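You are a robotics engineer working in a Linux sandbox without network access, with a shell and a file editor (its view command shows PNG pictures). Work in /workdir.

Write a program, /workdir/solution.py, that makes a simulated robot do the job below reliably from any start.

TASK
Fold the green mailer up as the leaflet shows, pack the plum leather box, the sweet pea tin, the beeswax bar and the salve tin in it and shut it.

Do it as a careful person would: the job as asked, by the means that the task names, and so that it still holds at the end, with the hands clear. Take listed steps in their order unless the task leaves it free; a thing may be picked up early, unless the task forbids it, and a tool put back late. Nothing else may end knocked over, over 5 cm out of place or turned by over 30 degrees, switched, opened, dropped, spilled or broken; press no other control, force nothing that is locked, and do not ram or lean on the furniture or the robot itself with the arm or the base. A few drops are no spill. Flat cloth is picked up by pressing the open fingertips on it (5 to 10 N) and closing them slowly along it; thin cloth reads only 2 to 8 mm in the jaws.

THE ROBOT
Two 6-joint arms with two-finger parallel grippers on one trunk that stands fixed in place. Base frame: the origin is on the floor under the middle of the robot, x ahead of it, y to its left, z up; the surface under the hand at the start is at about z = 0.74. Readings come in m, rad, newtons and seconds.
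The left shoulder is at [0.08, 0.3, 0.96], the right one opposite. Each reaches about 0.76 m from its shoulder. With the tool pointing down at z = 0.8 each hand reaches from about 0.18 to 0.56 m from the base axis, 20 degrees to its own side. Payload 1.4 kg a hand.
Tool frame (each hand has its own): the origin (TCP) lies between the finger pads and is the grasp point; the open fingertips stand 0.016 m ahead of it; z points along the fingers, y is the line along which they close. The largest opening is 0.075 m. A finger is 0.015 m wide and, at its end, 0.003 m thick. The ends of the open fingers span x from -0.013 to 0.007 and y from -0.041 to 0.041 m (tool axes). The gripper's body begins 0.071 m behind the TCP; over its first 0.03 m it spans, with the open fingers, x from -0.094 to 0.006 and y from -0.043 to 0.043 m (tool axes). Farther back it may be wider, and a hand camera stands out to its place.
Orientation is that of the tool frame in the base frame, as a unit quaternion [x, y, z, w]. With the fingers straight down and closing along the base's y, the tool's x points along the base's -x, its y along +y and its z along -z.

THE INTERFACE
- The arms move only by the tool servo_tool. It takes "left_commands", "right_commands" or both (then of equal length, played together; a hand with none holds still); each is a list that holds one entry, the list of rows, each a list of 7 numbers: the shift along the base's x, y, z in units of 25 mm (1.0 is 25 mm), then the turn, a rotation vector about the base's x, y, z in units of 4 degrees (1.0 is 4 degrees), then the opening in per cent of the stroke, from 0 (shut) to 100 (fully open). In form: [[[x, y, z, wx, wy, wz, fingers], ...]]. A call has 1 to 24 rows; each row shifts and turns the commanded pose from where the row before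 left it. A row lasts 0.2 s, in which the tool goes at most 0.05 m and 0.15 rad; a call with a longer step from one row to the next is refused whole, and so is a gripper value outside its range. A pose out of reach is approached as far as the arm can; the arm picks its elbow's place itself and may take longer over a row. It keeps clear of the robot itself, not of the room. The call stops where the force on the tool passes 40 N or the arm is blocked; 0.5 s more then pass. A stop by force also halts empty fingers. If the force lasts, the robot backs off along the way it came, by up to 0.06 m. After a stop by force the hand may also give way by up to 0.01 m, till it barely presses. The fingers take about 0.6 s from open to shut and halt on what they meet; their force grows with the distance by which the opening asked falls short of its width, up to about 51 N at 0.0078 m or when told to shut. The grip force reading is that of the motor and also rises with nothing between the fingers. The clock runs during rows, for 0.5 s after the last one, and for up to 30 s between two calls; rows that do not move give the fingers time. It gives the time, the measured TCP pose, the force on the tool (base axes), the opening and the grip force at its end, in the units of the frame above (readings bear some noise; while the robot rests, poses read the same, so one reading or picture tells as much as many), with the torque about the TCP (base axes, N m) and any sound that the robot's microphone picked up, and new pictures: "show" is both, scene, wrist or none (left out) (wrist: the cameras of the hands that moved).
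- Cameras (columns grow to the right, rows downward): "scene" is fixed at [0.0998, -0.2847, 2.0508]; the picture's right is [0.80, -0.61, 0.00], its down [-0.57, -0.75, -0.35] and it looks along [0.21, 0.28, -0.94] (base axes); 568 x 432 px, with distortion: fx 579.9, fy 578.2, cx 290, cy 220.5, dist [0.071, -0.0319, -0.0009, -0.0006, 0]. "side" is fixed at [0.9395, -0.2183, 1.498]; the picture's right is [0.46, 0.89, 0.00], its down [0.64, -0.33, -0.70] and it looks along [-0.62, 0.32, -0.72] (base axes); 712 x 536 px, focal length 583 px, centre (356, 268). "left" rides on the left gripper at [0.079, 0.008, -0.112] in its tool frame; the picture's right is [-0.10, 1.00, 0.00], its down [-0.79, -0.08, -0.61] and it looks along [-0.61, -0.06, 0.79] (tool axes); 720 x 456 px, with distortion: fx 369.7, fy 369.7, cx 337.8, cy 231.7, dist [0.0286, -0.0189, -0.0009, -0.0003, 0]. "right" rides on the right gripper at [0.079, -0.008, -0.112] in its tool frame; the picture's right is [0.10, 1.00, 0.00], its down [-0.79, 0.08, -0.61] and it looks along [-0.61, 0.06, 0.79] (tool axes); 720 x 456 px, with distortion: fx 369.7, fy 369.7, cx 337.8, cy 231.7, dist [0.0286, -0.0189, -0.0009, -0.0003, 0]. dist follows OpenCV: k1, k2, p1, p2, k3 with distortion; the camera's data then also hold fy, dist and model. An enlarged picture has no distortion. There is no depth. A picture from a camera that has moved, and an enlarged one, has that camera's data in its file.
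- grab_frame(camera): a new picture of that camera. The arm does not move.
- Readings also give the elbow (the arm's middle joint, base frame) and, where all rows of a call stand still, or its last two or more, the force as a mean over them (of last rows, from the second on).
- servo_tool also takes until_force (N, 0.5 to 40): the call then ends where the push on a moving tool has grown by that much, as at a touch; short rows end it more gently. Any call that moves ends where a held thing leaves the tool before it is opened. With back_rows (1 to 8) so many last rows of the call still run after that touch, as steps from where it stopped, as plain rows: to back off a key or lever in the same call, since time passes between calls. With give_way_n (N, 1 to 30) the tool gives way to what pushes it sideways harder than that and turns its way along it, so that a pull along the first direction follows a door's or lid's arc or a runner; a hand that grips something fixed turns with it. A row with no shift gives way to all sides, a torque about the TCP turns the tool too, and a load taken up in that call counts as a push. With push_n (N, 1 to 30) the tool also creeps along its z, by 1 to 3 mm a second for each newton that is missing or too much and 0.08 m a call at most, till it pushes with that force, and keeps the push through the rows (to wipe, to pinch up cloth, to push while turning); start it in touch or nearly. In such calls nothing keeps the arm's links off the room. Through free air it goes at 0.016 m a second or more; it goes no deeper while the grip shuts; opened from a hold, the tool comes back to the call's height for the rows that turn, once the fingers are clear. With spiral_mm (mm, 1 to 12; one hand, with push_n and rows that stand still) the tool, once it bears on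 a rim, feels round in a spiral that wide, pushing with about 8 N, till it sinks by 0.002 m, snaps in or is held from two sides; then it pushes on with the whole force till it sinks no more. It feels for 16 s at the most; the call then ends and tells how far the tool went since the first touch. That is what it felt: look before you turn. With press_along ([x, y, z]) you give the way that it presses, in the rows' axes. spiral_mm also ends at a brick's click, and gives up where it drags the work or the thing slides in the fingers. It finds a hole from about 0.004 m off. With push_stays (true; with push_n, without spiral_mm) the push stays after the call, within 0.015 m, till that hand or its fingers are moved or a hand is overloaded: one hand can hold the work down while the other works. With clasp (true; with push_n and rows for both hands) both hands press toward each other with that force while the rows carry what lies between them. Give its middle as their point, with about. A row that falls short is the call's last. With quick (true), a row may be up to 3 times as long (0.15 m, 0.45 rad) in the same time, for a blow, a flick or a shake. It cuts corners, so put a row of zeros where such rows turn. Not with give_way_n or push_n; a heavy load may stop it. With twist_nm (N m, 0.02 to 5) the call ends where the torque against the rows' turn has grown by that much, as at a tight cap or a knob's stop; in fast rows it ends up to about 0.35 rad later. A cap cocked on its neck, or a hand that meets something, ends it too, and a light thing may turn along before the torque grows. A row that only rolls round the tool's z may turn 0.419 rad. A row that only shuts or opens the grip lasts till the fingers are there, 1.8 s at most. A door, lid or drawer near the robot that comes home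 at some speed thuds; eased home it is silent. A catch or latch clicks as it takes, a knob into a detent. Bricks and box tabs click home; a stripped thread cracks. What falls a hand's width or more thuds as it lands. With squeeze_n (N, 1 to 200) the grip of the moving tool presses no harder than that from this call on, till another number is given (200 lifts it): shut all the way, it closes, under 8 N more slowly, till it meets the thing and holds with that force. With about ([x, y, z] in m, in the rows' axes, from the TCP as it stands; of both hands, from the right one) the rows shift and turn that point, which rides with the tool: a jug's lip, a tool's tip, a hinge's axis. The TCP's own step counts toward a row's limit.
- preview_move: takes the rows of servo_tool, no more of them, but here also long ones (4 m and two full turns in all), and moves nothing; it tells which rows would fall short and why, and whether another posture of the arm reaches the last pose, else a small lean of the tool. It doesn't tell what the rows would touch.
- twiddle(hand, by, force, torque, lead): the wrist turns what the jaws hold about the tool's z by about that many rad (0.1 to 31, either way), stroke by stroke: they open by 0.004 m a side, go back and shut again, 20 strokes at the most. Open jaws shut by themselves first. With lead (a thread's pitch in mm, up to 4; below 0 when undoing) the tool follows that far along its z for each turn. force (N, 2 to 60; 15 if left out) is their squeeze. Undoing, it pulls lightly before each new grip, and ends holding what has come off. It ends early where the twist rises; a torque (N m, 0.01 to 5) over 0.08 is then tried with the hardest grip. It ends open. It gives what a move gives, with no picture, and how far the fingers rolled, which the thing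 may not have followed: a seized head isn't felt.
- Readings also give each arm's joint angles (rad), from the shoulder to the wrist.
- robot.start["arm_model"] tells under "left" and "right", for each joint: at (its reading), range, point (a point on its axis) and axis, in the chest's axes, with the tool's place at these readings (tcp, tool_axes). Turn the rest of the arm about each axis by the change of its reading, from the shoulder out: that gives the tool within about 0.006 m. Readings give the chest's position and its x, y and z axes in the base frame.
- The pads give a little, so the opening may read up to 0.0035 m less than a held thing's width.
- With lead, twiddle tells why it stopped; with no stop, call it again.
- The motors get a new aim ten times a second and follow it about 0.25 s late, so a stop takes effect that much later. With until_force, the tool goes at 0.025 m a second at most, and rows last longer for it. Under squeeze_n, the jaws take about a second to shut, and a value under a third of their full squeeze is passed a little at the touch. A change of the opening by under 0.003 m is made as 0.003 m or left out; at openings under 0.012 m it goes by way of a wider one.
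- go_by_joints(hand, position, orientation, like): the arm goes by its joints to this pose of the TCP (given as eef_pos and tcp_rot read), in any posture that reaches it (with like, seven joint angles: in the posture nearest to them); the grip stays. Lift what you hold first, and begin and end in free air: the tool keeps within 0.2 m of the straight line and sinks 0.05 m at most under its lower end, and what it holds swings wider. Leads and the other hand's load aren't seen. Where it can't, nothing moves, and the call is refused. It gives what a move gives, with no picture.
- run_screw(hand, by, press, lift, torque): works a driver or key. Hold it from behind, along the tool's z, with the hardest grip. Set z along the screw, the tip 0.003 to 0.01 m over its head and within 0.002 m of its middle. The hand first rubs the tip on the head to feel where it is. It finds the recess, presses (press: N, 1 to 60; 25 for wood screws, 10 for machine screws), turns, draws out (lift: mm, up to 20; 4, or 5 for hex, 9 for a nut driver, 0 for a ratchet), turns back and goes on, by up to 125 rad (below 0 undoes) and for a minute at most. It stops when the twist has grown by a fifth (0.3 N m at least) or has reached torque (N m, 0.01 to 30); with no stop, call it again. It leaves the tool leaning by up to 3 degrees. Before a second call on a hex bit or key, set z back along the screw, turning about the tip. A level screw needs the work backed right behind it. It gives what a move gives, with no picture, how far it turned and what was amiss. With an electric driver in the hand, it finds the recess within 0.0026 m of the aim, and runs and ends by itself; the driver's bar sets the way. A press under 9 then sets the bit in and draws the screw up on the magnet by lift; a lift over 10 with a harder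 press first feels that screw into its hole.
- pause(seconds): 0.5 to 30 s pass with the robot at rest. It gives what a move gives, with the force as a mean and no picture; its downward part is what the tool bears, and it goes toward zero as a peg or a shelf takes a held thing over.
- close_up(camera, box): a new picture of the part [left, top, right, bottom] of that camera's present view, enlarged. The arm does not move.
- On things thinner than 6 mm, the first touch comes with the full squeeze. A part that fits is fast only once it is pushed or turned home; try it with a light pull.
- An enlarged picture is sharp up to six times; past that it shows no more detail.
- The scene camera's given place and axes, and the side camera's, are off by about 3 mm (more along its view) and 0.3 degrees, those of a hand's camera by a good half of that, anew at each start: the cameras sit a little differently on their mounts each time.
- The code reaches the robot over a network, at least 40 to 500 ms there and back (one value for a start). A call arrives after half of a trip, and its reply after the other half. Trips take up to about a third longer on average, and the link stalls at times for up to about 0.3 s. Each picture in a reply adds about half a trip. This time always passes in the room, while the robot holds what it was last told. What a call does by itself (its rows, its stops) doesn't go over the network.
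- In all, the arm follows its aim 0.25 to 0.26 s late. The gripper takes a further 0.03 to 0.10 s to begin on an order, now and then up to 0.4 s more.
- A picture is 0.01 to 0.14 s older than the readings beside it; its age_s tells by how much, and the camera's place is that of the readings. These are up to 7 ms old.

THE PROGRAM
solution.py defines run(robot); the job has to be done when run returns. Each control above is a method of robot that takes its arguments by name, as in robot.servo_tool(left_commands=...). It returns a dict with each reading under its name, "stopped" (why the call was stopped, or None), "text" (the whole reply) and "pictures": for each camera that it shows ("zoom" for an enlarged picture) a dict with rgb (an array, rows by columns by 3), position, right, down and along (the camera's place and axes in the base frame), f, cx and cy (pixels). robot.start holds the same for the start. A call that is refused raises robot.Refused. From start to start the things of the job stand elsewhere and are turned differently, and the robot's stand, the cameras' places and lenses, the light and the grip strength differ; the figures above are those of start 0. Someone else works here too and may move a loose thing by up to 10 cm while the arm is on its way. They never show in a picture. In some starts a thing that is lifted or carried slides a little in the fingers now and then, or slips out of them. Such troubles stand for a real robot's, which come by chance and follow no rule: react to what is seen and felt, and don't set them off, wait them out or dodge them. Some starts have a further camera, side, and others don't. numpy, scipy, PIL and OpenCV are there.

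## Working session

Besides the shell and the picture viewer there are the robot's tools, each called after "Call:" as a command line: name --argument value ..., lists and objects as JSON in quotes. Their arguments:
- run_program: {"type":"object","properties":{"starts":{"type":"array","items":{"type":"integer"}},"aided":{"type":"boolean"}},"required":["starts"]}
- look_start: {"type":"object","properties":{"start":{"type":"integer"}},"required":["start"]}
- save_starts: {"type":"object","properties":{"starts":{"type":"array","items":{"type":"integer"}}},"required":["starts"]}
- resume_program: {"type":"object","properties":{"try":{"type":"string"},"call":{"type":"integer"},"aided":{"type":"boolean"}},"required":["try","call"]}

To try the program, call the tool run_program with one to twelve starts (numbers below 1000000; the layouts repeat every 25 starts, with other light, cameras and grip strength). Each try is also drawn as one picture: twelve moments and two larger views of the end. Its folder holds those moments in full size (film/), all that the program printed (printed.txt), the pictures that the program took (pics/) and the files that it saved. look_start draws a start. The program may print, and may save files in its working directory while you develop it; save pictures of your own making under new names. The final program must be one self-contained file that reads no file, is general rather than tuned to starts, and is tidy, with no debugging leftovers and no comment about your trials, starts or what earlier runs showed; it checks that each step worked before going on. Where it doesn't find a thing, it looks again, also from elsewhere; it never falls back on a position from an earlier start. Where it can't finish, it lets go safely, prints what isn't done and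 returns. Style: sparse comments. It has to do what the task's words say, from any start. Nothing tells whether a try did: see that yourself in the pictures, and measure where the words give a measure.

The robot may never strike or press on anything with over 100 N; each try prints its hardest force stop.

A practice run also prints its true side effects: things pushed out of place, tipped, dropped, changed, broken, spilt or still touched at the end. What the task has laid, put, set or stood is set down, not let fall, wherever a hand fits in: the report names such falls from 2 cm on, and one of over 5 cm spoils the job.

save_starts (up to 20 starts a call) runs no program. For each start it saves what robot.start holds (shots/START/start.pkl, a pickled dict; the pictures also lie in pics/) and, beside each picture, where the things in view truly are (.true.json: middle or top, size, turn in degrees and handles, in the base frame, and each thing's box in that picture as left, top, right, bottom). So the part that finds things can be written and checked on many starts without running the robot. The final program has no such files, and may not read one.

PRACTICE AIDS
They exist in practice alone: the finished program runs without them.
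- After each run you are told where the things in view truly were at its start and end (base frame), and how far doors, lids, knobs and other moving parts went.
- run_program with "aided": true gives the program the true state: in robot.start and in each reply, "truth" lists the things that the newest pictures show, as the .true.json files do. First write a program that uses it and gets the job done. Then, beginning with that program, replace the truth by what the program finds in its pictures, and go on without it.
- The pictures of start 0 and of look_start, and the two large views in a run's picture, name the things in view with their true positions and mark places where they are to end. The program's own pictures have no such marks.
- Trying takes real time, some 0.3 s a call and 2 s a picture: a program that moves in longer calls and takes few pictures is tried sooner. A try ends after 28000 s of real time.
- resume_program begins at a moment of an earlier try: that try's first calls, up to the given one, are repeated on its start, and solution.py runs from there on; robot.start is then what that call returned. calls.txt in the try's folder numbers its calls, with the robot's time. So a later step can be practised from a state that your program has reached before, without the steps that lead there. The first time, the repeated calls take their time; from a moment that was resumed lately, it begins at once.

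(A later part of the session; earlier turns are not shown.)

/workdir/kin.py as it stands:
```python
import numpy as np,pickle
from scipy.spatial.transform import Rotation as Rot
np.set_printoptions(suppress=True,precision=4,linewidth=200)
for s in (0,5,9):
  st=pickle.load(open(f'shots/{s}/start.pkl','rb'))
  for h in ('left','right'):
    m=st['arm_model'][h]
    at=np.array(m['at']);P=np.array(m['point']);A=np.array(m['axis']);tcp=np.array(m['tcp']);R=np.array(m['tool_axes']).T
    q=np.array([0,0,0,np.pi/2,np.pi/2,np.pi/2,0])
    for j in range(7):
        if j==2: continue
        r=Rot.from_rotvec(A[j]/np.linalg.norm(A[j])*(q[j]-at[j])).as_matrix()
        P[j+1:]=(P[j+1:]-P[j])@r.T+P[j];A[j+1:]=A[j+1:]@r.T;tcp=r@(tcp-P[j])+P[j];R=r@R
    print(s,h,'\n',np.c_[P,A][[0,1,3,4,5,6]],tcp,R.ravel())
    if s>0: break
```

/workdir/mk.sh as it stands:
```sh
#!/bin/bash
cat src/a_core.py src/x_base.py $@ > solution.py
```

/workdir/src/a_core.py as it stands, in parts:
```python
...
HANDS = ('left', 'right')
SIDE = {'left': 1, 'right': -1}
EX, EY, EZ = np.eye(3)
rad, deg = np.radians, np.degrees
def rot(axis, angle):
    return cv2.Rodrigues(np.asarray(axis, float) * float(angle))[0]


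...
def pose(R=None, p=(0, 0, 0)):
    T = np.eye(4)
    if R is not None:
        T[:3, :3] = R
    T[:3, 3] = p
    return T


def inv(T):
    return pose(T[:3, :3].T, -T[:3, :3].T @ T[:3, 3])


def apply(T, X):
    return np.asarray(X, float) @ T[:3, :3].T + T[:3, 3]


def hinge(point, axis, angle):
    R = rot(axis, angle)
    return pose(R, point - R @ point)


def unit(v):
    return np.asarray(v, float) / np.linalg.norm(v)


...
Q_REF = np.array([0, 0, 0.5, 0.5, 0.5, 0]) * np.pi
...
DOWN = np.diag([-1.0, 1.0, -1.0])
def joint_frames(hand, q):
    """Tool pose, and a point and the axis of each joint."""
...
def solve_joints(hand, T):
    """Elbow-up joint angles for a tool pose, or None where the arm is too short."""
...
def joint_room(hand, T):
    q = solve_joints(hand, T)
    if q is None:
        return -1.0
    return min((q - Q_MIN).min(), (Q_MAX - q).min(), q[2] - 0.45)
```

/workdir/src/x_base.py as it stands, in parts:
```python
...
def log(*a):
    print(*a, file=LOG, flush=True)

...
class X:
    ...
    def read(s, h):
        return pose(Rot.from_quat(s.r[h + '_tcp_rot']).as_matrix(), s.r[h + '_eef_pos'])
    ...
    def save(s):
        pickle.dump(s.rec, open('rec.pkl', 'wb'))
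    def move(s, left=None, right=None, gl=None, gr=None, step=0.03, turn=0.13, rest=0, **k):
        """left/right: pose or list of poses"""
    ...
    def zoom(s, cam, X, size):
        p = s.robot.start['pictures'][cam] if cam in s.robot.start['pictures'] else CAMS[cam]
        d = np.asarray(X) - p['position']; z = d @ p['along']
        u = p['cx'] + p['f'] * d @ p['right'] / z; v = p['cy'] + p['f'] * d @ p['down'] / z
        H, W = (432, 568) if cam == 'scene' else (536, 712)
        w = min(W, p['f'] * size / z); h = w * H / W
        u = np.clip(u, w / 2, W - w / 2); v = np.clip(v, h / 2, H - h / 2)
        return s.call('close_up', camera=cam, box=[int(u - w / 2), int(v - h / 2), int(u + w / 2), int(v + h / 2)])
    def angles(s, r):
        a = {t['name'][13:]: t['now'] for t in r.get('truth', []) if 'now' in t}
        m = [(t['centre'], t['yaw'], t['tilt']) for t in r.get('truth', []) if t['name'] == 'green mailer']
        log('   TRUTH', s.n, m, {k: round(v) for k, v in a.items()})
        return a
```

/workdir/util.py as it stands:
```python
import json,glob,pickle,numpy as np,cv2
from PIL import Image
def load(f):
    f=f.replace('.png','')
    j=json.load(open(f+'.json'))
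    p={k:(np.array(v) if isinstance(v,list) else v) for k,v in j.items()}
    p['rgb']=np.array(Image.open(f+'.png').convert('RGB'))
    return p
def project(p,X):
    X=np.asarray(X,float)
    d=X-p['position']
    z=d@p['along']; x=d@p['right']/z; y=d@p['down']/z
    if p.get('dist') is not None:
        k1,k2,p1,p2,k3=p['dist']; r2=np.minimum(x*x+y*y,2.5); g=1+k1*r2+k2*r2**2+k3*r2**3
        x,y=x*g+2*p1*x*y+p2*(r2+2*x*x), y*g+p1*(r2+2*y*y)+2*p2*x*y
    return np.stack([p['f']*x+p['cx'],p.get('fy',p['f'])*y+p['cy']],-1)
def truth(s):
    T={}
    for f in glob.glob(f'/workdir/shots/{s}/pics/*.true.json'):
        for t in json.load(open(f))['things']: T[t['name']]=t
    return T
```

View /workdir/pics/a.png

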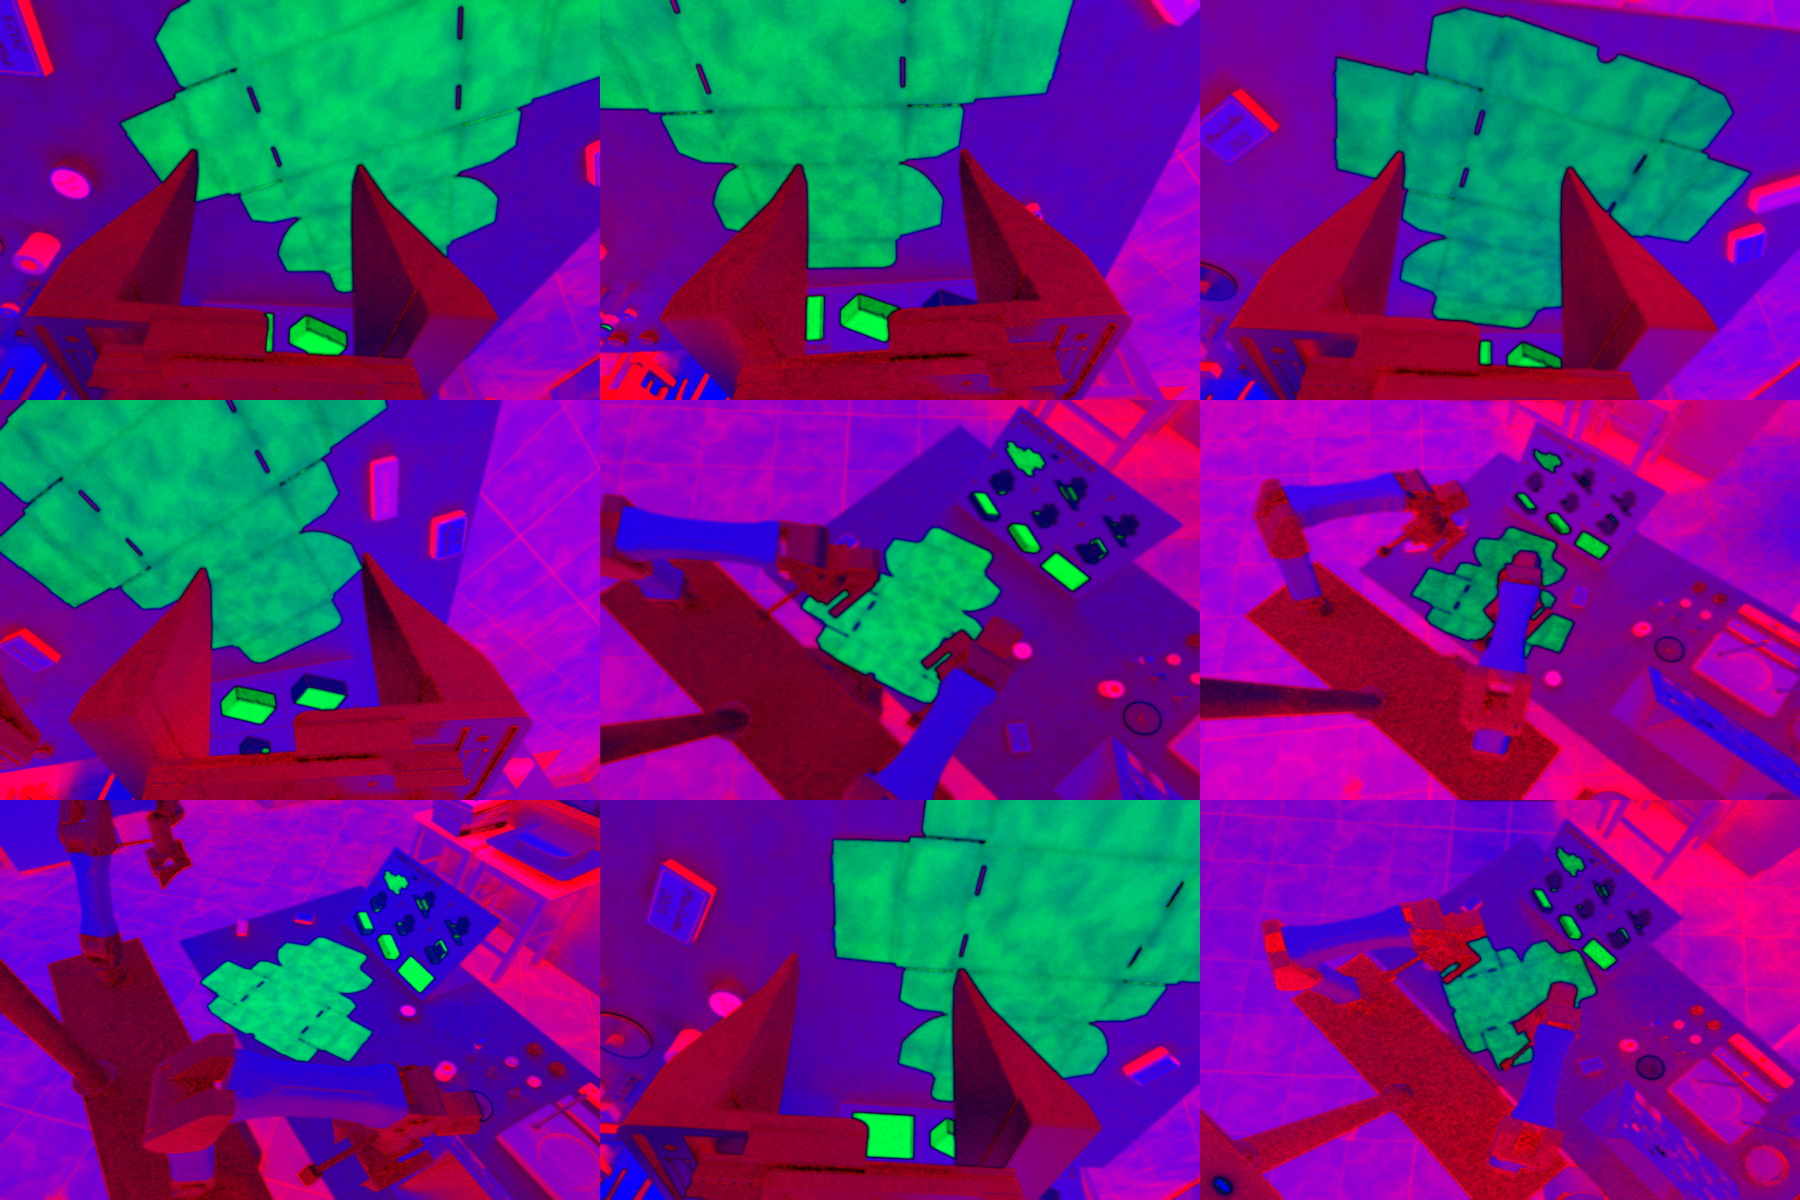

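```bash
cd /workdir; cat > src/b_model.py <<'E'


# The blank, in its own frame: origin under the middle of the floor, x toward the lid, y to the left.
TABLE_Z = 0.74
CARD = 0.0028


class Panel:
    def __init__(self, parent, point, axis, outline, holes=()):
        self.parent, self.axis = parent, np.array(axis, float)
        self.point = np.array([point[0] / 1000, point[1] / 1000, CARD / 2])
        self.rings = [np.array(ring, float) / 1000 for ring in (outline, *holes)]
        spots, normals = [], []
        for k, ring in enumerate(self.rings):
            ahead = np.roll(ring, -1, 0)
            sense = np.sign((ring[:, 0] * ahead[:, 1] - ring[:, 1] * ahead[:, 0]).sum()) * (-1 if k else 1)
            for a, b in zip(ring, ahead):
                n = int(round(np.linalg.norm(b - a) / 0.005))
                for t in (np.arange(n) + 0.5) / max(n, 1):
                    spots.append([*(a + t * (b - a)), 0])
                    normals.append(sense * unit([b[1] - a[1], a[0] - b[0], 0]))
        self.spots, self.normals = np.array(spots), np.array(normals)


def make_panels():
    def both(half):
        return half + [(x, -y) for x, y in half[::-1]]

    def wide(half):
        return half + [(-x, y) for x, y in half[::-1]]

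    slots = [[(a * 21.5, b * 98.8), (a * 49, b * 98.8), (a * 49, b * 104), (a * 21.5, b * 104)]
             for a in (1, -1) for b in (1, -1)]
    panels = {
        'floor': Panel(None, (0, 0), EZ, both([(-66.5, 108.2), (66.5, 108.2)]), slots),
        'front': Panel('floor', (-66.5, 0), EY, both(
            [(-123.3, 2), (-124.8, 5.6), (-128.4, 9.5), (-134, 11.3), (-134, 105), (-66.5, 105)])),
        'back': Panel('floor', (66.5, 0), -EY, both([(66.5, 105), (134.2, 105)])),
        'lid': Panel('back', (134.2, 0), -EY, both([(134.2, 97.5), (263.5, 97.5)])),
        'tuck': Panel('lid', (263.5, 0), -EY, both(
            [(263.5, 91.8), (302, 91.8), (311, 90.3), (317.7, 86.5), (323.3, 78.8), (325, 70)]))}
    ear = [(70, 104.8), (70, 162.5), (73.5, 166.6), (116, 166.6), (129, 142.5), (131.3, 104.8)]
    for hand, s in SIDE.items():
        for name, parent, at, outline in (
                ('front ear', 'front', 104.8, [(-x, y) for x, y in ear]),
                ('back ear', 'back', 104.8, ear),
                ('outer', 'floor', 108.2, wide([(68, 108.2), (68, 176.3)])),
                ('top', hand + ' outer', 176.3, wide([(64, 176.3), (64, 183.1)])),
                ('inner', hand + ' top', 183.1, wide([(62.8, 183.1), (60.5, 248.3)])),
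                ('wing', 'lid', 96, [(137, 96), (139, 106.5), (143, 115), (151, 126), (162.3, 136.3),
                                     (191.8, 155.2), (235.8, 155.2), (257.6, 96)])):
            panels[f'{hand} {name}'] = Panel(parent, (0, s * at), s * EX, [(x, s * y) for x, y in outline])
    return panels


PANELS = make_panels()
FOLDS = [name for name in PANELS if name != 'floor']


def panel_poses(M, angles):
    """Pose of each panel, from the floor's pose and the fold angles in degrees."""
    poses = {'floor': M}
    for name in FOLDS:
        p = PANELS[name]
        poses[name] = poses[p.parent] @ hinge(p.point, p.axis, rad(angles.get(name, 0)))
    return poses


class View:
    """A picture with its camera, and its pixels sorted by colour."""

    def __init__(self, pic):
        self.T = pose(Rot.from_matrix(np.c_[pic['right'], pic['down'], pic['along']]).as_matrix(), pic['position'])
        self.f = np.array([pic['f'], pic.get('fy') or pic['f']])
        self.c = np.array([pic['cx'], pic['cy']]) - PIXEL_SHIFT
        self.dist = np.zeros(5) if pic.get('dist') is None else np.array(pic['dist'], float)
        self.rgb = cv2.GaussianBlur(np.asarray(pic['rgb'], np.float32), (0, 0), 0.7)
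        self.shape = self.rgb.shape[:2]
        r, g, b = cv2.split(self.rgb)
        self.light = self.rgb.max(-1)
        self.tint = g - np.maximum(r, b)
        self.green = self.tint / (self.light + 12)
        self.hidden = np.zeros(self.shape, np.uint8)

    def pixels(self, X):
        """Pixels of points given in the camera's frame."""
        z = np.maximum(X[..., 2], 0.004)
        x, y = X[..., 0] / z, X[..., 1] / z
        k1, k2, p1, p2, k3 = self.dist
        r2 = np.minimum(x * x + y * y, 1.8)
        g = 1 + r2 * (k1 + r2 * (k2 + r2 * k3))
        xy = np.stack([x * g + p1 * 2 * x * y + p2 * (r2 + 2 * x * x), y * g + p1 * (r2 + 2 * y * y) + p2 * 2 * x * y], -1)
        return xy * self.f + self.c

    def project(self, X):
        return self.pixels(apply(inv(self.T), X))

    def onto(self, uv, z):
        """Points at height z behind the pixels."""
        K = np.array([[self.f[0], 0, self.c[0]], [0, self.f[1], self.c[1]], [0, 0, 1]])
        xy = cv2.undistortPoints(np.asarray(uv, float).reshape(-1, 1, 2), K, self.dist)[:, 0]
        rays = np.c_[xy, np.ones(len(xy))] @ self.T[:3, :3].T
        return self.T[:3, 3] + rays * ((z - self.T[2, 3]) / rays[:, 2])[:, None]

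    def sample(self, image, uv, outside=0):
        flat = np.ascontiguousarray(uv, np.float32).reshape(-1, uv.shape[-2], 2)
        got = cv2.remap(image, flat, None, cv2.INTER_LINEAR, borderMode=cv2.BORDER_CONSTANT, borderValue=outside)
        return got.reshape(uv.shape[:-1] + image.shape[2:])

    def inside(self, uv, edge=3):
        return ((uv > edge) & (uv < np.array(self.shape[::-1]) - 1 - edge)).all(-1)

    def paint(self, mask, rings, value=1):
        """Fill a flat shape whose rings are given in the camera's frame."""
        polys = []
        for ring in rings:
            ahead = np.roll(ring, -1, 0)
            ring = (ring[:, None] + np.linspace(0, 1, 6, endpoint=False)[:, None] * (ahead - ring)[:, None]).reshape(-1, 3)
            ring = ring[ring[:, 2] > 0.01]
            if len(ring) > 2:
                polys.append(np.round(np.clip(self.pixels(ring), -2e4, 2e4) * 8).astype(np.int32))
        if polys:
            cv2.fillPoly(mask, polys, value, cv2.LINE_8, 3)


PIXEL_SHIFT = 0.5


def silhouette(view, T, poses):
    mask = np.zeros(view.shape, np.uint8)
    for name, panel in PANELS.items():
        C = inv(T) @ poses[name]
        for z in (0, CARD / 2, CARD):
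            view.paint(mask, [apply(C, np.c_[ring, np.full(len(ring), z)]) for ring in panel.rings])
    return cv2.morphologyEx(mask, cv2.MORPH_CLOSE, np.ones((3, 3), np.uint8))


def match_edges(view, T, poses, reach):
    """For each panel: points of the model's silhouette, their normals, and where the green truly ends."""
    mask = silhouette(view, T, poses)
    steps = np.arange(-reach - 3, reach + 4)
    found = {}
    for name, panel in PANELS.items():
        C = inv(T) @ poses[name]
        low = apply(C, panel.spots)
        along = np.cross(EZ, panel.normals) @ C[:3, :3].T
        uv = view.pixels(low)
        t = view.pixels(low + 0.001 * along) - uv
        n = np.c_[t[:, 1], -t[:, 0]] / (np.linalg.norm(t, axis=1)[:, None] + 1e-9)
        out = view.pixels(low + 0.001 * panel.normals @ C[:3, :3].T) - uv
        n *= np.where((out * n).sum(1) < 0, -1, 1)[:, None]
        high = view.pixels(low + CARD * C[:3, 2])
        upper = ((high - uv) * n).sum(1) > 0
        uv[upper] = high[upper]
        spots = panel.spots + np.outer(upper, CARD * EZ)
        ok = (low[:, 2] > 0.03) & view.inside(uv)
        if not ok.any():
            continue
        ok &= (view.sample(mask, uv + 2.5 * n) == 0) & (view.sample(view.hidden, uv) == 0)
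        if not ok.any():
            continue
        spots, uv, n = spots[ok], uv[ok], n[ok]
        line = uv[:, None] + steps[:, None] * n[:, None]
        green, tint, light = (view.sample(image, line) for image in (view.green, view.tint, view.light))
        clear = view.inside(line, 1) & (view.sample(view.hidden, line) == 0)
        drop = tint[:, 2:-4] - tint[:, 4:-2]
        good = (green[:, :-6] > 0.06) & (green[:, 6:] < 0.0) & clear[:, :-6] & clear[:, 6:]
        good &= light[:, 6:] > 0.85 * light[:, :-6]
        good[:, 1:-1] &= (drop[:, 1:-1] >= drop[:, :-2]) & (drop[:, 1:-1] > drop[:, 2:])
        good[:, [0, -1]] = False
        good &= drop > 5
        k = np.where(good, np.abs(steps[3:-3]), 1e3).argmin(1)
        rows = np.flatnonzero(good.any(1))
        if len(rows):
            k = k[rows]
            a, b, c = drop[rows, k - 1], drop[rows, k], drop[rows, k + 1]
            off = steps[k + 3] + 0.5 * (a - c) / (a - 2 * b + c - 1e-9)
            found[name] = spots[rows], n[rows], (uv[rows] * n[rows]).sum(1) + off
    return found


def fit_edges(views, model, x0, sigma, reaches, start=None):
    """Fit model(x) -> (camera poses, panel poses) to the pictures, under a Gaussian prior around x0."""
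    x = np.array(x0 if start is None else start, float)
    sigma = np.asarray(sigma, float)
    for reach in reaches:
        cams, poses = model(x)
        found = [match_edges(v, T, poses, reach) for v, T in zip(views, cams)]

        def misses(y):
            cams, poses = model(y)
            parts = [(v.pixels(apply(inv(T) @ poses[name], spots)) * n).sum(1) - aim
                     for v, T, f in zip(views, cams, found) for name, (spots, n, aim) in f.items()]
            return np.concatenate(parts) if parts else np.zeros(0)

        r = misses(x)
        J = np.stack([(misses(x + 0.01 * s * e) - r) / 0.01 for s, e in zip(sigma, np.eye(len(x)))], 1)
        scale = max(0.7, reach / 5)
        d = np.zeros(len(x))
        for _ in range(5):
            w = 0.3 / (scale ** 2 + (r + J @ d) ** 2)
            H = J.T @ (w[:, None] * J) + np.eye(len(x))
            d = -np.linalg.solve(H, J.T @ (w * r) + (x - x0) / sigma)
        x = x + d * sigma
    return x, np.linalg.inv(H) * np.outer(sigma, sigma), r + J @ d
E
cat > dev.py <<'E'
import sys,glob,pickle,json,time
from util import load,truth,Image
exec(open('/workdir/src/a_core.py').read()+open('/workdir/src/b_model.py').read())
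np.set_printoptions(suppress=True,precision=3,linewidth=200)
def true_M(s):
    T=truth(s);m=T['green mailer'];c=np.array(m['centre']);a=rad(m['yaw']+90)
    # refine yaw from the far pivots
    return pose(rot(EZ,a),(c[0],c[1],.74))
def overlay(v,T,poses,found=None):
    im=np.clip(v.rgb*1.3,0,255).astype(np.uint8).copy()
    for name,p in PANELS.items():
        for ring in p.rings:
            X=apply(inv(T)@poses[name],np.c_[ring,np.full(len(ring),CARD)])
            if X[:,2].min()>.01: cv2.polylines(im,[np.round(v.pixels(X)*16).astype(np.int32)],True,(255,255,0),1,cv2.LINE_AA,4)
    if found:
        for name,(sp,n,aim) in found.items():
            uv=v.pixels(apply(inv(T)@poses[name],sp));uv=uv+n*(aim-(uv*n).sum(1))[:,None]
            for u in uv: cv2.circle(im,tuple(np.round(u).astype(int)),1,(255,0,0),-1)
    im[v.hidden>0,2]=140
    return im
def grid(ims,cols,w=None,out='/workdir/pics/a.png'):
    w=w or ims[0].shape[1];h=int(w*ims[0].shape[0]/ims[0].shape[1])
    ims=[cv2.resize(i,(w,h),interpolation=cv2.INTER_AREA) for i in ims]
    while len(ims)%cols: ims.append(ims[0]*0)
    Image.fromarray(np.vstack([np.hstack(ims[i:i+cols]) for i in range(0,len(ims),cols)])).save(out)
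E
cat > cal1.py <<'E'
from dev import *
rec={n:(r,c) for n,name,r,c in pickle.load(open('runs/005_start2/rec.pkl','rb'))}
print(open('runs/005_start2/calls.txt').read().split('\n')[20:23])
M=true_M(2);poses=panel_poses(M,{})
out=[];ims=[]
for h in HANDS:
  fs=sorted(glob.glob(f'runs/005_start2/pics/*_{h}.png'))[1:]
  ns=[n for n in sorted(rec) if rec[n][0].get(h+'_eef_pos')]
  for f in fs:
    p=load(f);v=View(p)
    def rd(n): r=rec[n][0];return pose(Rot.from_quat(r[h+'_tcp_rot']).as_matrix(),r[h+'_eef_pos'])
    n=min(ns,key=lambda n:np.linalg.norm(apply(rd(n),(.079,.008*SIDE[h],-.112))-v.T[:3,3]))
    r=rec[n][0];q=np.delete(r[h+'_joint angles'],2);Tr=joint_frames(h,q)[0]
    mount=inv(Tr)@v.T
    def model(x):
        return [pose(None,x[:3])@hinge(Tr[:3,3],x[3:],1)@v.T],poses
    t=time.process_time()
    x,C,res=fit_edges([v],model,np.zeros(6),[.01]*3+[.06]*3,[50,40,30,20,12,8,5,3,3])
    print(h[0],n,q.round(2),(x[:3]*1000).round(1),deg(Tr[:3,:3].T@x[3:]).round(1),len(res),np.median(abs(res)).round(2),(np.sqrt(np.diag(C))[:3]*1000).round(1),round(time.process_time()-t,1))
    T=model(x)[0][0]
    out.append((h,n,q,x,Tr,len(res),np.median(abs(res)),rec[n][1][h],np.delete(rec[n-1][0][h+'_joint angles'],2) if h+'_eef_pos' in rec[n-1][0] else q,C));ims.append(overlay(v,T,poses,match_edges(v,T,poses,3)))
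pickle.dump(out,open('cal1.pkl','wb'));grid(ims[::4][:9],3,560)
E
python3 cal1.py
```

```text
['21 36.4 s servo_tool', '22 39.8 s servo_tool', '23 44.6 s servo_tool']
l 21 [0.09 0.45 1.96 0.68 0.82 0.04] [ 0.1  0.8 -1.3] [-0.1  0.2  2.2] 184 0.16 [0.5 0.3 0.6] 0.1
l 22 [0.64 0.79 1.33 0.8  1.85 0.08] [-0.5  3.8 -3.9] [-0.1  0.8  2.6] 141 0.23 [0.3 0.7 0.3] 0.1
l 23 [0.24 0.24 1.96 0.8  1.37 1.69] [-1.1 -4.  -2.7] [-0.4 -0.2  2.8] 159 0.25 [0.8 0.7 0.5] 0.1
l 24 [ 0.16  0.1   2.44 -0.14  0.99  1.57] [-0.2 -3.5 -3.8] [-0.4 -0.   2.4] 171 0.16 [0.5 0.6 0.8] 0.1
l 25 [ 0.28 -0.15  2.7   0.2   1.09 -1.01] [ 3.2  2.7 -3.3] [0.4 0.4 2.2] 209 0.18 [0.3 1.  0.6] 0.1
l 26 [ 0.5   0.73  1.35  1.    1.34 -0.  ] [ 0.4  2.8 -2.8] [-0.3  0.6  2.3] 179 0.23 [0.3 0.3 0.2] 0.1
l 27 [ 0.76  0.34  1.98  0.29  1.9  -0.84] [ 2.   2.9 -4.5] [0.5 1.1 2.9] 142 0.15 [1.3 1.  0.6] 0.1
l 29 [0.33 0.55 1.84 0.24 1.45 1.64] [ 0.  -3.  -3.9] [-0.7 -0.2  2.8] 101 0.2 [0.7 1.9 0.7] 0.1
l 30 [ 0.11 -0.09  2.81 -0.07  1.27  1.8 ] [ 1.8 -3.9 -3.2] [-0.3 -0.1  2.8] 168 0.26 [0.3 0.5 0.9] 0.1
l 31 [0.3  0.14 2.11 0.82 1.13 0.56] [ 0.1  0.  -1.8] [-0.1  0.1  2.2] 207 0.19 [0.2 0.4 0.4] 0.1
l 32 [ 0.59  0.78  1.37  1.12  1.74 -0.75] [ 2.3  2.9 -1.9] [0.3 0.5 2.3] 151 0.22 [0.4 0.2 0.1] 0.1
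l 33 [0.37 0.33 1.78 0.9  1.55 0.92] [-2.  -1.6 -3.1] [-0.5  0.1  2.9] 206 0.24 [0.3 0.4 0.4] 0.1
l 34 [-0.24  0.32  2.44  0.18  0.92  1.5 ] [ 2.2 -5.3 -0.7] [-0.1  0.3  2.4] 165 0.28 [0.4 0.5 0.3] 0.1
l 35 [-0.13  0.38  2.16  0.6   0.91  0.57] [ 1.3 -1.6 -1.1] [0.3 0.2 2.2] 204 0.24 [0.2 0.2 0.4] 0.1
l 36 [0.65 0.2  2.3  0.33 1.57 0.25] [ 0.4  2.4 -3.8] [-0.4  0.7  2.6] 214 0.26 [0.2 0.2 0.3] 0.1
l 37 [0.2  0.87 0.95 1.35 1.37 1.27] [-1.2 -3.6 -1.6] [-0.3  0.   2.7] 162 0.18 [0.6 0.5 0.2] 0.1
l 38 [0.34 0.55 1.55 0.96 1.34 1.67] [-0.1 -1.5 -3. ] [-0.5 -0.3  2.4] 157 0.21 [0.5 0.6 0.2] 0.1
l 39 [0.76 0.12 2.19 0.68 1.96 0.93] [-1.4  0.5 -3.2] [-0.7  0.4  2.6] 209 0.24 [0.4 0.5 0.5] 0.1
l 40 [0.41 0.5  1.88 0.55 0.94 0.56] [-1.  -0.3 -3.2] [-0.6  0.3  2.3] 166 0.21 [0.5 0.4 0.3] 0.1
l 41 [0.48 0.32 2.09 0.21 1.74 1.08] [-0.1  0.3 -5.1] [-0.7  0.4  2.8] 173 0.2 [0.3 0.8 0.4] 0.1
l 42 [0.64 0.28 2.09 0.18 1.64 1.64] [ 0.3 -0.  -6.9] [-0.8 -0.7  3. ] 164 0.14 [0.5 1.2 0.5] 0.1
l 43 [0.54 0.02 2.4  0.27 1.3  1.35] [-0.5 -1.5 -4.4] [-0.6 -0.2  2.7] 210 0.19 [0.2 0.4 0.3] 0.1
r 45 [0.33 0.27 2.22 0.3  0.74 0.8 ] [ 2.2 -3.8  0.9] [-1.2  0.6  2. ] 217 0.12 [0.2 0.3 0.5] 0.1
r 46 [0.55 0.86 1.13 0.98 1.56 1.71] [ 2.  -5.8 -2.8] [0.4 1.1 2.7] 114 0.12 [0.4 0.5 0.5] 0.1
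r 47 [0.97 0.63 1.71 0.32 1.63 0.  ] [-0.7 -2.6 -5.9] [-1.   0.7  2.4] 122 0.18 [0.4 1.1 0.9] 0.1
r 48 [0.8  0.65 1.46 1.13 1.57 0.54] [ 0.4 -0.  -5.1] [-1.3  0.5  2.3] 179 0.23 [0.3 0.3 0.3] 0.1
r 49 [0.6  0.7  1.58 0.32 1.22 1.61] [ 0.1 -5.7 -3.5] [0.2 1.1 1.9] 73 0.12 [0.5 1.3 0.8] 0.1
r 50 [ 0.27  0.67  1.58  0.55  1.05 -0.66] [-3.8 -1.4 -0.9] [-1.2 -0.8  2.5] 205 0.17 [0.4 0.3 0.4] 0.1
r 51 [0.98 0.96 0.7  1.42 1.96 0.14] [-2.2  0.1 -8.9] [-1.5  0.8  2.1] 216 0.13 [0.4 0.8 0.3] 0.1
r 52 [0.73 0.48 1.67 0.97 1.65 0.63] [-0.2 -1.  -4.8] [-1.1  0.9  2.2] 172 0.19 [0.2 0.3 0.4] 0.1
r 53 [0.59 0.55 1.67 0.61 1.32 0.04] [-2.  -0.2 -1.9] [-1.3  0.3  2.3] 212 0.16 [0.4 0.3 0.3] 0.1
r 54 [ 0.61  0.53  2.03 -0.08  1.24  0.75] [-0.  -5.1 -1.5] [-0.5  0.9  2.2] 141 0.11 [1.2 0.5 0.7] 0.1
r 55 [0.59 0.69 1.64 0.47 1.25 1.62] [-0.5 -5.3 -3.6] [-0.2  1.   2.1] 82 0.12 [0.7 1.2 1. ] 0.1
r 56 [0.47 0.18 2.11 0.43 1.35 1.03] [ 0.1 -1.9 -1.7] [-0.8  1.2  2.1] 202 0.15 [0.3 0.3 0.5] 0.1
r 57 [0.67 0.7  1.37 0.8  1.56 0.52] [ 1.1 -3.7 -3.9] [-1.4  0.8  2.4] 159 0.17 [0.4 0.9 0.6] 0.1
r 58 [0.54 0.26 1.84 0.64 1.33 0.49] [-1.   0.2 -1.4] [-0.9  0.8  2.2] 193 0.11 [0.6 0.9 1. ] 0.1
r 59 [0.63 0.87 0.84 1.19 1.33 0.35] [ 0.7 -2.1 -3.8] [-1.1  0.5  2.6] 195 0.19 [0.4 0.9 0.5] 0.1
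r 60 [0.71 0.24 2.22 0.06 1.33 1.08] [ 1.3 -4.6 -2.1] [-0.3  1.   2.1] 143 0.11 [0.8 0.7 1. ] 0.1
r 61 [ 0.35  0.84  1.18  1.12  1.26 -0.35] [-1.2  0.8 -2. ] [-1.5 -0.8  2.4] 170 0.15 [0.3 0.3 0.5] 0.1
r 62 [0.83 0.56 1.43 0.93 1.86 1.9 ] [ 1.2 -6.4 -5. ] [0.7 1.2 2.2] 169 0.13 [0.6 0.6 0.5] 0.1
r 63 [ 0.64  0.54  1.77  0.58  1.69 -0.54] [-3.8 -0.2 -5.6] [-1.5 -0.4  2.2] 183 0.19 [0.3 0.2 0.3] 0.1
r 64 [0.38 0.68 1.6  0.39 1.16 1.24] [ 0.6 -3.9 -1.5] [-0.3  1.3  2.1] 113 0.11 [0.5 0.7 0.9] 0.1
r 65 [0.63 1.   0.91 0.82 1.38 0.16] [ 1.  -3.7 -3.3] [-1.4  0.6  2.3] 145 0.19 [0.5 0.7 0.5] 0.1
r 66 [0.84 0.42 1.98 0.22 1.78 1.25] [ 1.1 -4.8 -4.1] [-0.   1.4  1.9] 168 0.12 [0.4 0.6 0.4] 0.1
```

View /workdir/pics/a.png

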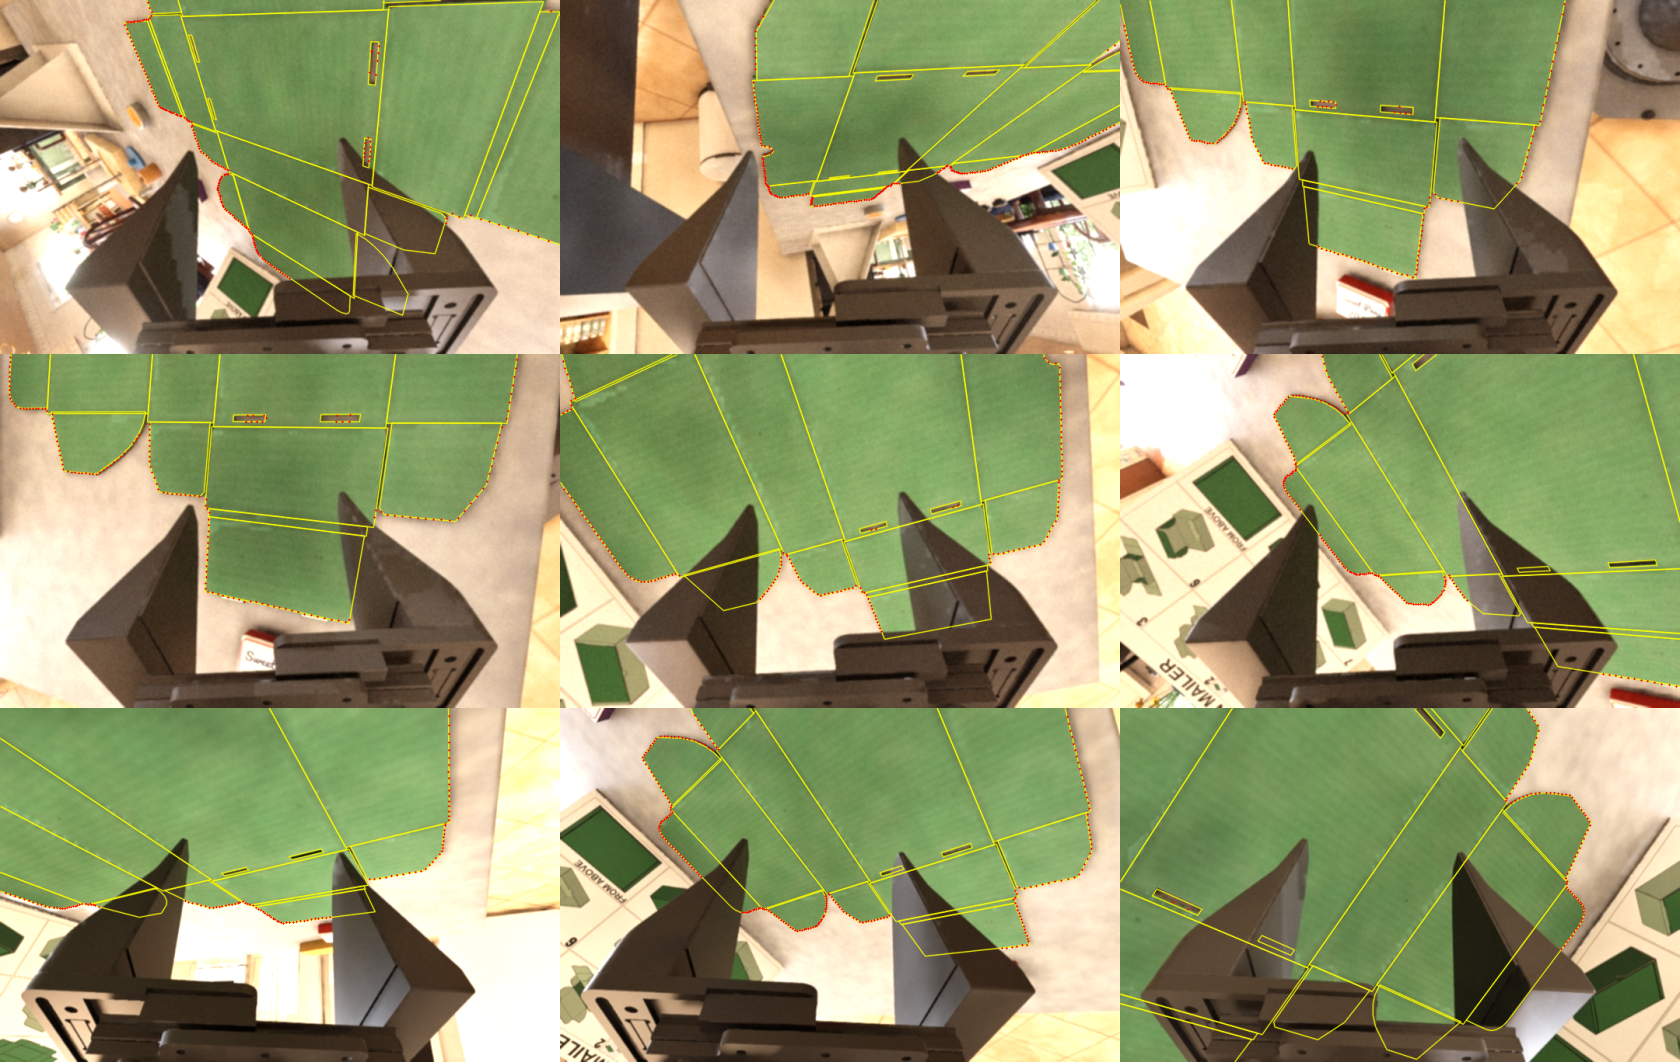

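```bash
cd /workdir; cat > cal2.py <<'E'
from dev import *
out=pickle.load(open('cal1.pkl','rb'))
def grav(h,q):
    T,P,A=joint_frames(h,q)
    W=apply(T,(-.044,0,-.1663))
    ms=[(1.4,(P[1]+P[2])/2,2),(1.0,(P[2]+P[3])/2,3),(.45,W,4),(.9,apply(T,(-.044,0,-.09)),6)]
    tau=np.zeros(6)
    for m,c,k in ms:
        for j in range(k): tau[j]+=np.cross(c-P[j],-9.81*m*EZ)@A[j]
    return tau
for mode in ('off','off+sag','off+sag+lash','off+sag+lash+gl','off+sag+link'):
 for h in HANDS:
  A=[];b=[];Wt=[]
  for hh,n,q,x,Tr,_,_,cmd,qp,C in out:
    if hh!=h: continue
    T,P,ax=joint_frames(h,q);p=T[:3,3];R=T[:3,:3]
    J=np.vstack([np.cross(ax,p-P).T,ax.T])
    cols=[J];sig=[.04]*6
    cols.append(np.block([[R,0*R],[0*R,R]]));sig+=[.002]*3+[.004]*3
    c=np.array([.376,.053,.74])
    cols.append(np.c_[np.r_[EX,0,0,0],np.r_[EY,0,0,0],np.r_[EZ,0,0,0],np.r_[np.cross(EZ,p-c),EZ]]);sig+=[.0005,.0005,.0005,.005]
    tau=grav(h,q)
    if 'sag' in mode: cols.append(J*tau);sig+=[.004]*6
    if 'lash' in mode: cols.append(J*np.sign(solve_joints(h,cmd)-q));sig+=[.005]*6
    if 'gl' in mode: cols.append(J*np.tanh(tau/.1));sig+=[.005]*6
    if 'link' in mode:
        for j in range(5):
            Rj=rot(EZ,-SIDE[h]*q[0])@rot(EY,sum((q-Q_REF)[1:min(j,3)+1]))
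            cols.append(np.vstack([Rj,0*Rj]));sig+=[.001]*3
            cols.append(np.vstack([np.cross(Rj.T,p-P[j]).T,Rj]));sig+=[.003]*3
    A.append(np.hstack(cols));b.append(x);Wt.append(np.linalg.cholesky(np.linalg.inv(C+np.diag([.0005]*3+[.003]*3)**2)).T)
  sig=np.array(sig)
  AA=np.vstack([w@a for w,a in zip(Wt,A)])*sig;bb=np.concatenate([w@x for w,x in zip(Wt,b)])
  th=np.linalg.solve(AA.T@AA+np.eye(len(sig)),AA.T@bb)*sig
  res=np.array([x-a@th for a,x in zip(A,b)])
  print(mode,h,'res mm',(res[:,:3].std(0)*1000).round(2),'deg',deg(res[:,3:].std(0)).round(2),'\n  off',deg(th[:6]).round(2),'mount',(th[6:9]*1000).round(1),deg(th[9:12]).round(2),'M',(th[12:15]*1000).round(1),deg(th[15]).round(2),deg(th[16:34]).round(2) if 'link' not in mode else '')
print(np.array([grav(o[0],o[2]) for o in out]).mean(0),np.array([grav(o[0],o[2]) for o in out]).std(0))
E
python3 cal2.py
```

```text
off left res mm [0.94 0.94 0.85] deg [0.21 0.17 0.2 ] 
  off [-0.27  0.45 -0.45  0.67 -0.08 -2.79] mount [ 3.1 -0.9  1. ] [-0.03 -0.06  0.04] M [ 2.  -1.5 -0.9] -0.08 []
off right res mm [1.01 0.98 0.85] deg [0.18 0.19 0.19] 
  off [-0.81  0.2   0.74 -0.47 -1.59  1.49] mount [-2.3  0.7 -0.4] [-0.09 -0.13  0.01] M [-0.8 -0.9 -0.8] 0.05 []
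off+sag left res mm [0.68 0.95 0.66] deg [0.19 0.15 0.2 ] 
  off [-0.2   0.74 -1.46  0.47  0.05 -2.78] mount [ 3.  -0.8  1.4] [0.02 0.03 0.04] M [ 1.5 -1.2 -0.2] 0.01 [ 0.   -0.03  0.23  0.26 -0.12 -0.  ]
off+sag right res mm [1.01 0.94 0.84] deg [0.15 0.14 0.19] 
  off [-0.83 -0.29  0.35 -0.49 -1.59  1.49] mount [-2.2  0.8  0.7] [-0.09 -0.1   0.01] M [-0.8 -0.9 -0.9] 0.07 [ 0.    0.03  0.1   0.3   0.19 -0.  ]
off+sag+lash left res mm [0.6  0.84 0.62] deg [0.2  0.13 0.14] 
  off [-0.13  0.42 -1.23  0.49  0.14 -2.64] mount [ 2.8 -0.8  1.5] [0.07 0.06 0.03] M [ 1.5 -1.1 -0.4] -0.05 [ 0.    0.    0.18  0.27 -0.06 -0.   -0.1  -0.07 -0.01 -0.04 -0.04 -0.08]
off+sag+lash right res mm [0.88 0.67 0.85] deg [0.15 0.13 0.17] 
  off [-0.8  -0.09  0.49 -0.6  -1.57  1.52] mount [-2.1  0.9  0.1] [-0.12 -0.1   0.01] M [-0.9 -1.1 -0.8] 0.09 [ 0.    0.02  0.06  0.34  0.24 -0.   -0.1  -0.04 -0.04  0.03 -0.04 -0.08]
off+sag+lash+gl left res mm [0.59 0.83 0.62] deg [0.2  0.13 0.14] 
  off [-0.14  0.37 -1.2   0.49  0.13 -2.66] mount [ 2.7 -0.8  1.6] [0.07 0.06 0.03] M [ 1.5 -1.2 -0.4] -0.04 [ 0.    0.    0.18  0.24 -0.22 -0.   -0.11 -0.07 -0.02 -0.04 -0.02 -0.08  0.    0.01 -0.02  0.07  0.09 -0.  ]
off+sag+lash+gl right res mm [0.84 0.7  0.85] deg [0.16 0.12 0.17] 
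  off [-0.81 -0.16  0.68 -0.66 -1.57  1.55] mount [-2.   0.8  0.3] [-0.12 -0.1   0.01] M [-0.9 -1.  -0.7] 0.13 [ 0.    0.02  0.02  0.22  0.13 -0.   -0.11 -0.05 -0.03  0.04 -0.04 -0.08  0.   -0.    0.01  0.15  0.06 -0.  ]
off+sag+link left res mm [0.63 0.91 0.65] deg [0.19 0.12 0.18] 
  off [-0.67  0.45 -0.93  0.39 -0.36 -2.9 ] mount [ 2.9 -0.7  1.2] [0.02 0.06 0.04] M [ 1.2 -0.8  0. ] -0.16 
off+sag+link right res mm [0.85 0.89 0.79] deg [0.15 0.14 0.17] 
  off [-0.79 -0.04  0.36 -0.42 -1.72  1.39] mount [-2.4  0.7 -0.5] [-0.09 -0.04  0.01] M [ 0.1  0.  -0.2] 0.15 
[0.    7.966 4.462 0.45  0.104 0.   ] [0.    2.156 0.422 0.33  0.186 0.   ]
```

```bash
cd /workdir
cat >> src/x_base.py <<'E'

OFF = {'left': rad([-0.27, 0.45, -0.45, 0.67, -0.08, -2.79]), 'right': rad([-0.81, 0.2, 0.74, -0.47, -1.59, 1.49])}
CAMS = {}
class Y(X):
    """poses in the mailer frame, through the calibration"""
    def setup(s, M, off): s.M = M; s.off = off
    def now(s, h):
        return inv(s.M) @ joint_frames(h, np.delete(s.r[h + '_joint angles'], 2) + s.off[h])[0]
    def tocmd(s, h, T):
        q = solve_joints(h, s.M @ T)
        if joint_room(h, s.M @ T) < 0.02: log('   TIGHT', h, q)
        return joint_frames(h, q - s.off[h])[0]
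    def aim(s, h):
        return inv(s.M) @ joint_frames(h, solve_joints(h, s.cmd[h]) + s.off[h])[0]
    def go(s, left=None, right=None, **k):
        f = lambda h, v: None if v is None else [s.tocmd(h, T) for T in (v if isinstance(v, list) else [v])]
        return s.move(f('left', left), f('right', right), **k)
    def tip(s, h, f=0):
        return (apply(s.now(h), (-.003, f * s.r[h + '_finger_gap'] / 2, .016)) * 1000).round(1)
    def look(s, X, size=.25, cams=('side',)):
        for c in cams:
            r = s.zoom(c, apply(s.M, np.array(X) / 1000), size); a = s.angles(r)
        return a
def at(p, R, f=0, gap=.075):
    """tool pose with fingertip f (+1/-1, 0 middle) at p (mm)"""
    return pose(R, np.array(p) / 1000 - R @ np.array([-.003, f * gap / 2, .016]))
E
sed -i 's/src\/a_core.py src\/x_base.py/src\/a_core.py src\/b_model.py src\/x_base.py/' mk.sh
cat > exp.py <<'E'
def run(robot):
    x=Y(robot); x.setup(pose(rot(EZ,rad(-3)),(.376,.053,.74)),OFF)
    CAMS.update(robot.start['pictures'])
    # hold with right
    Rh=rot(EZ,rad(0))@DOWN
    x.go(left=at((0,240,120),DOWN),right=at((0,-30,120),Rh))
    x.go(right=at((0,-30,15),Rh))
    for z in (8,3,-2,-7,-12):
        x.go(right=at((0,-30,z),Rh),rest=2); log('   tip',x.tip('right',1),x.tip('right',-1))
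    R=rot(EX,rad(-15))@DOWN
    A=lambda y,z:at((0,y,z),R,1)
    x.go(left=A(258,20),rest=1)
    for y,z in ((258,8),(258,0),(258,-6),(250,-6),(243,-5),(238,-4)):
        x.go(left=A(y,z),step=.004,rest=1); log('   tip',x.tip('left',1))
    x.look((0,230,0),.15,('side','scene'))
    for y,z in ((238,4),(237,12),(234,24),(228,40),(215,55),(195,65),(175,70)):
        x.go(left=A(y,z),step=.004,rest=1); log('   tip',x.tip('left',1))
        x.look((0,200,20),.3)
    x.go(left=[A(260,70),A(260,150)])
    x.look((0,200,20),.3,('side','scene'))
    x.save()
E
./mk.sh exp.py
```

```text
(no output)
```

Call:
run_program --starts '[2]' --aided true

```text
start 2: the program ran to its end; ended at 43 s after 33 calls; force stops 0; side effects: gift box is still touched; picture: runs/006_start2/film.png
truly, at the start (base frame, m): green mailer middle [0.376, 0.053, 0.741], turned -93.0 degrees; plum leather box middle [0.579, -0.196, 0.749], turned 85.0 degrees; green mailer inside top [0.38, 0.053, 0.743], turned -93.0 degrees; sweet pea tin middle [0.381, 0.348, 0.748], turned 174.0 degrees; beeswax bar middle [0.437, 0.411, 0.748], turned 12.0 degrees; salve tin middle [0.448, -0.283, 0.749], turned 20.0 degrees; green mailer right outer wall middle [0.369, -0.089, 0.741], turned to 0.0 degrees (shut 90.0, open 0.0); green mailer right front ear middle [0.27, -0.076, 0.741], turned to -0.0 degrees (shut 90.0, open 0.0); green mailer right wall top middle [0.367, -0.126, 0.741], turned to 0.0 degrees (shut 90.0, open 0.0); green mailer right inner wall middle [0.365, -0.163, 0.741], turned to 0.0 degrees (shut 90.0, open 0.0); green mailer right back ear middle [0.468, -0.087, 0.741], turned to 0.0 degrees (shut 90.0, open 0.0); green mailer front wall middle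 [0.276, 0.058, 0.741], turned to 0.0 degrees (shut 90.0, open 0.0); green mailer left front ear middle [0.284, 0.193, 0.741], turned to -0.0 degrees (shut 90.0, open 0.0); green mailer left outer wall middle [0.384, 0.196, 0.741], turned to 0.0 degrees (shut 90.0, open 0.0); green mailer left wall top middle [0.386, 0.233, 0.741], turned to 0.0 degrees (shut 90.0, open 0.0); green mailer back wall middle [0.477, 0.048, 0.741], turned to -0.0 degrees (shut 90.0, open 0.0)
truly, at the end (base frame, m): green mailer middle [0.375, 0.05, 0.741], turned -92.0 degrees; plum leather box middle [0.579, -0.196, 0.749], turned 85.0 degrees; green mailer inside top [0.379, 0.05, 0.743], turned -92.0 degrees; sweet pea tin middle [0.381, 0.348, 0.748], turned 174.0 degrees; beeswax bar middle [0.437, 0.411, 0.748], turned 12.0 degrees; salve tin middle [0.448, -0.283, 0.749], turned 20.0 degrees; green mailer back wall middle [0.476, 0.046, 0.741], turned to -0.0 degrees (shut 90.0, open 0.0); green mailer front wall middle [0.275, 0.054, 0.742], turned to 0.0 degrees (shut 90.0, open 0.0); green mailer right outer wall middle [0.37, -0.093, 0.741], turned to 0.0 degrees (shut 90.0, open 0.0); green mailer right back ear middle [0.469, -0.089, 0.742], turned to 0.0 degrees (shut 90.0, open 0.0); green mailer right front ear middle [0.271, -0.081, 0.742], turned to 0.0 degrees (shut 90.0, open 0.0); green mailer right wall top middle [0.368, -0.13, 0.741], turned to -0.0 degrees (shut 90.0, open 0.0); green mailer left inner wall middle [0.384, 0.266, 0.742], turned to 0.0 degrees (shut 90.0, open 0.0); green mailer left outer wall middle [0.381, 0.192, 0.742], turned to 0.5 degrees (shut 90.0, open 0.0); green mailer left wall top middle [0.382, 0.23, 0.742], turned to 0.0 degrees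 (shut 90.0, open 0.0); green mailer left back ear middle [0.48, 0.181, 0.742], turned to 0.0 degrees (shut 90.0, open 0.0)
truly, parts that move: green mailer right outer wall turns from 90 (shut) to 0 (open) degrees: 0 at the start, 0 to 0 on the way, 0 at the end; green mailer right front ear turns from 90 (shut) to 0 (open) degrees: -0 at the start, -0 to -0 on the way, 0 at the end; green mailer right wall top turns from 90 (shut) to 0 (open) degrees: 0 at the start, 0 to 0 on the way, -0 at the end; green mailer right inner wall turns from 90 (shut) to 0 (open) degrees: 0 at the start, 0 to 0 on the way, 0 at the end; green mailer right back ear turns from 90 (shut) to 0 (open) degrees: 0 at the start, 0 to 0 on the way, 0 at the end; green mailer front wall turns from 90 (shut) to 0 (open) degrees: 0 at the start, 0 to 0 on the way, 0 at the end; green mailer left front ear turns from 90 (shut) to 0 (open) degrees: -0 at the start, -0 to -0 on the way, 0 at the end; green mailer left outer wall turns from 90 (shut) to 0 (open) degrees: 0 at the start, 0 to 0.5 on the way, 0.5 at the end
```

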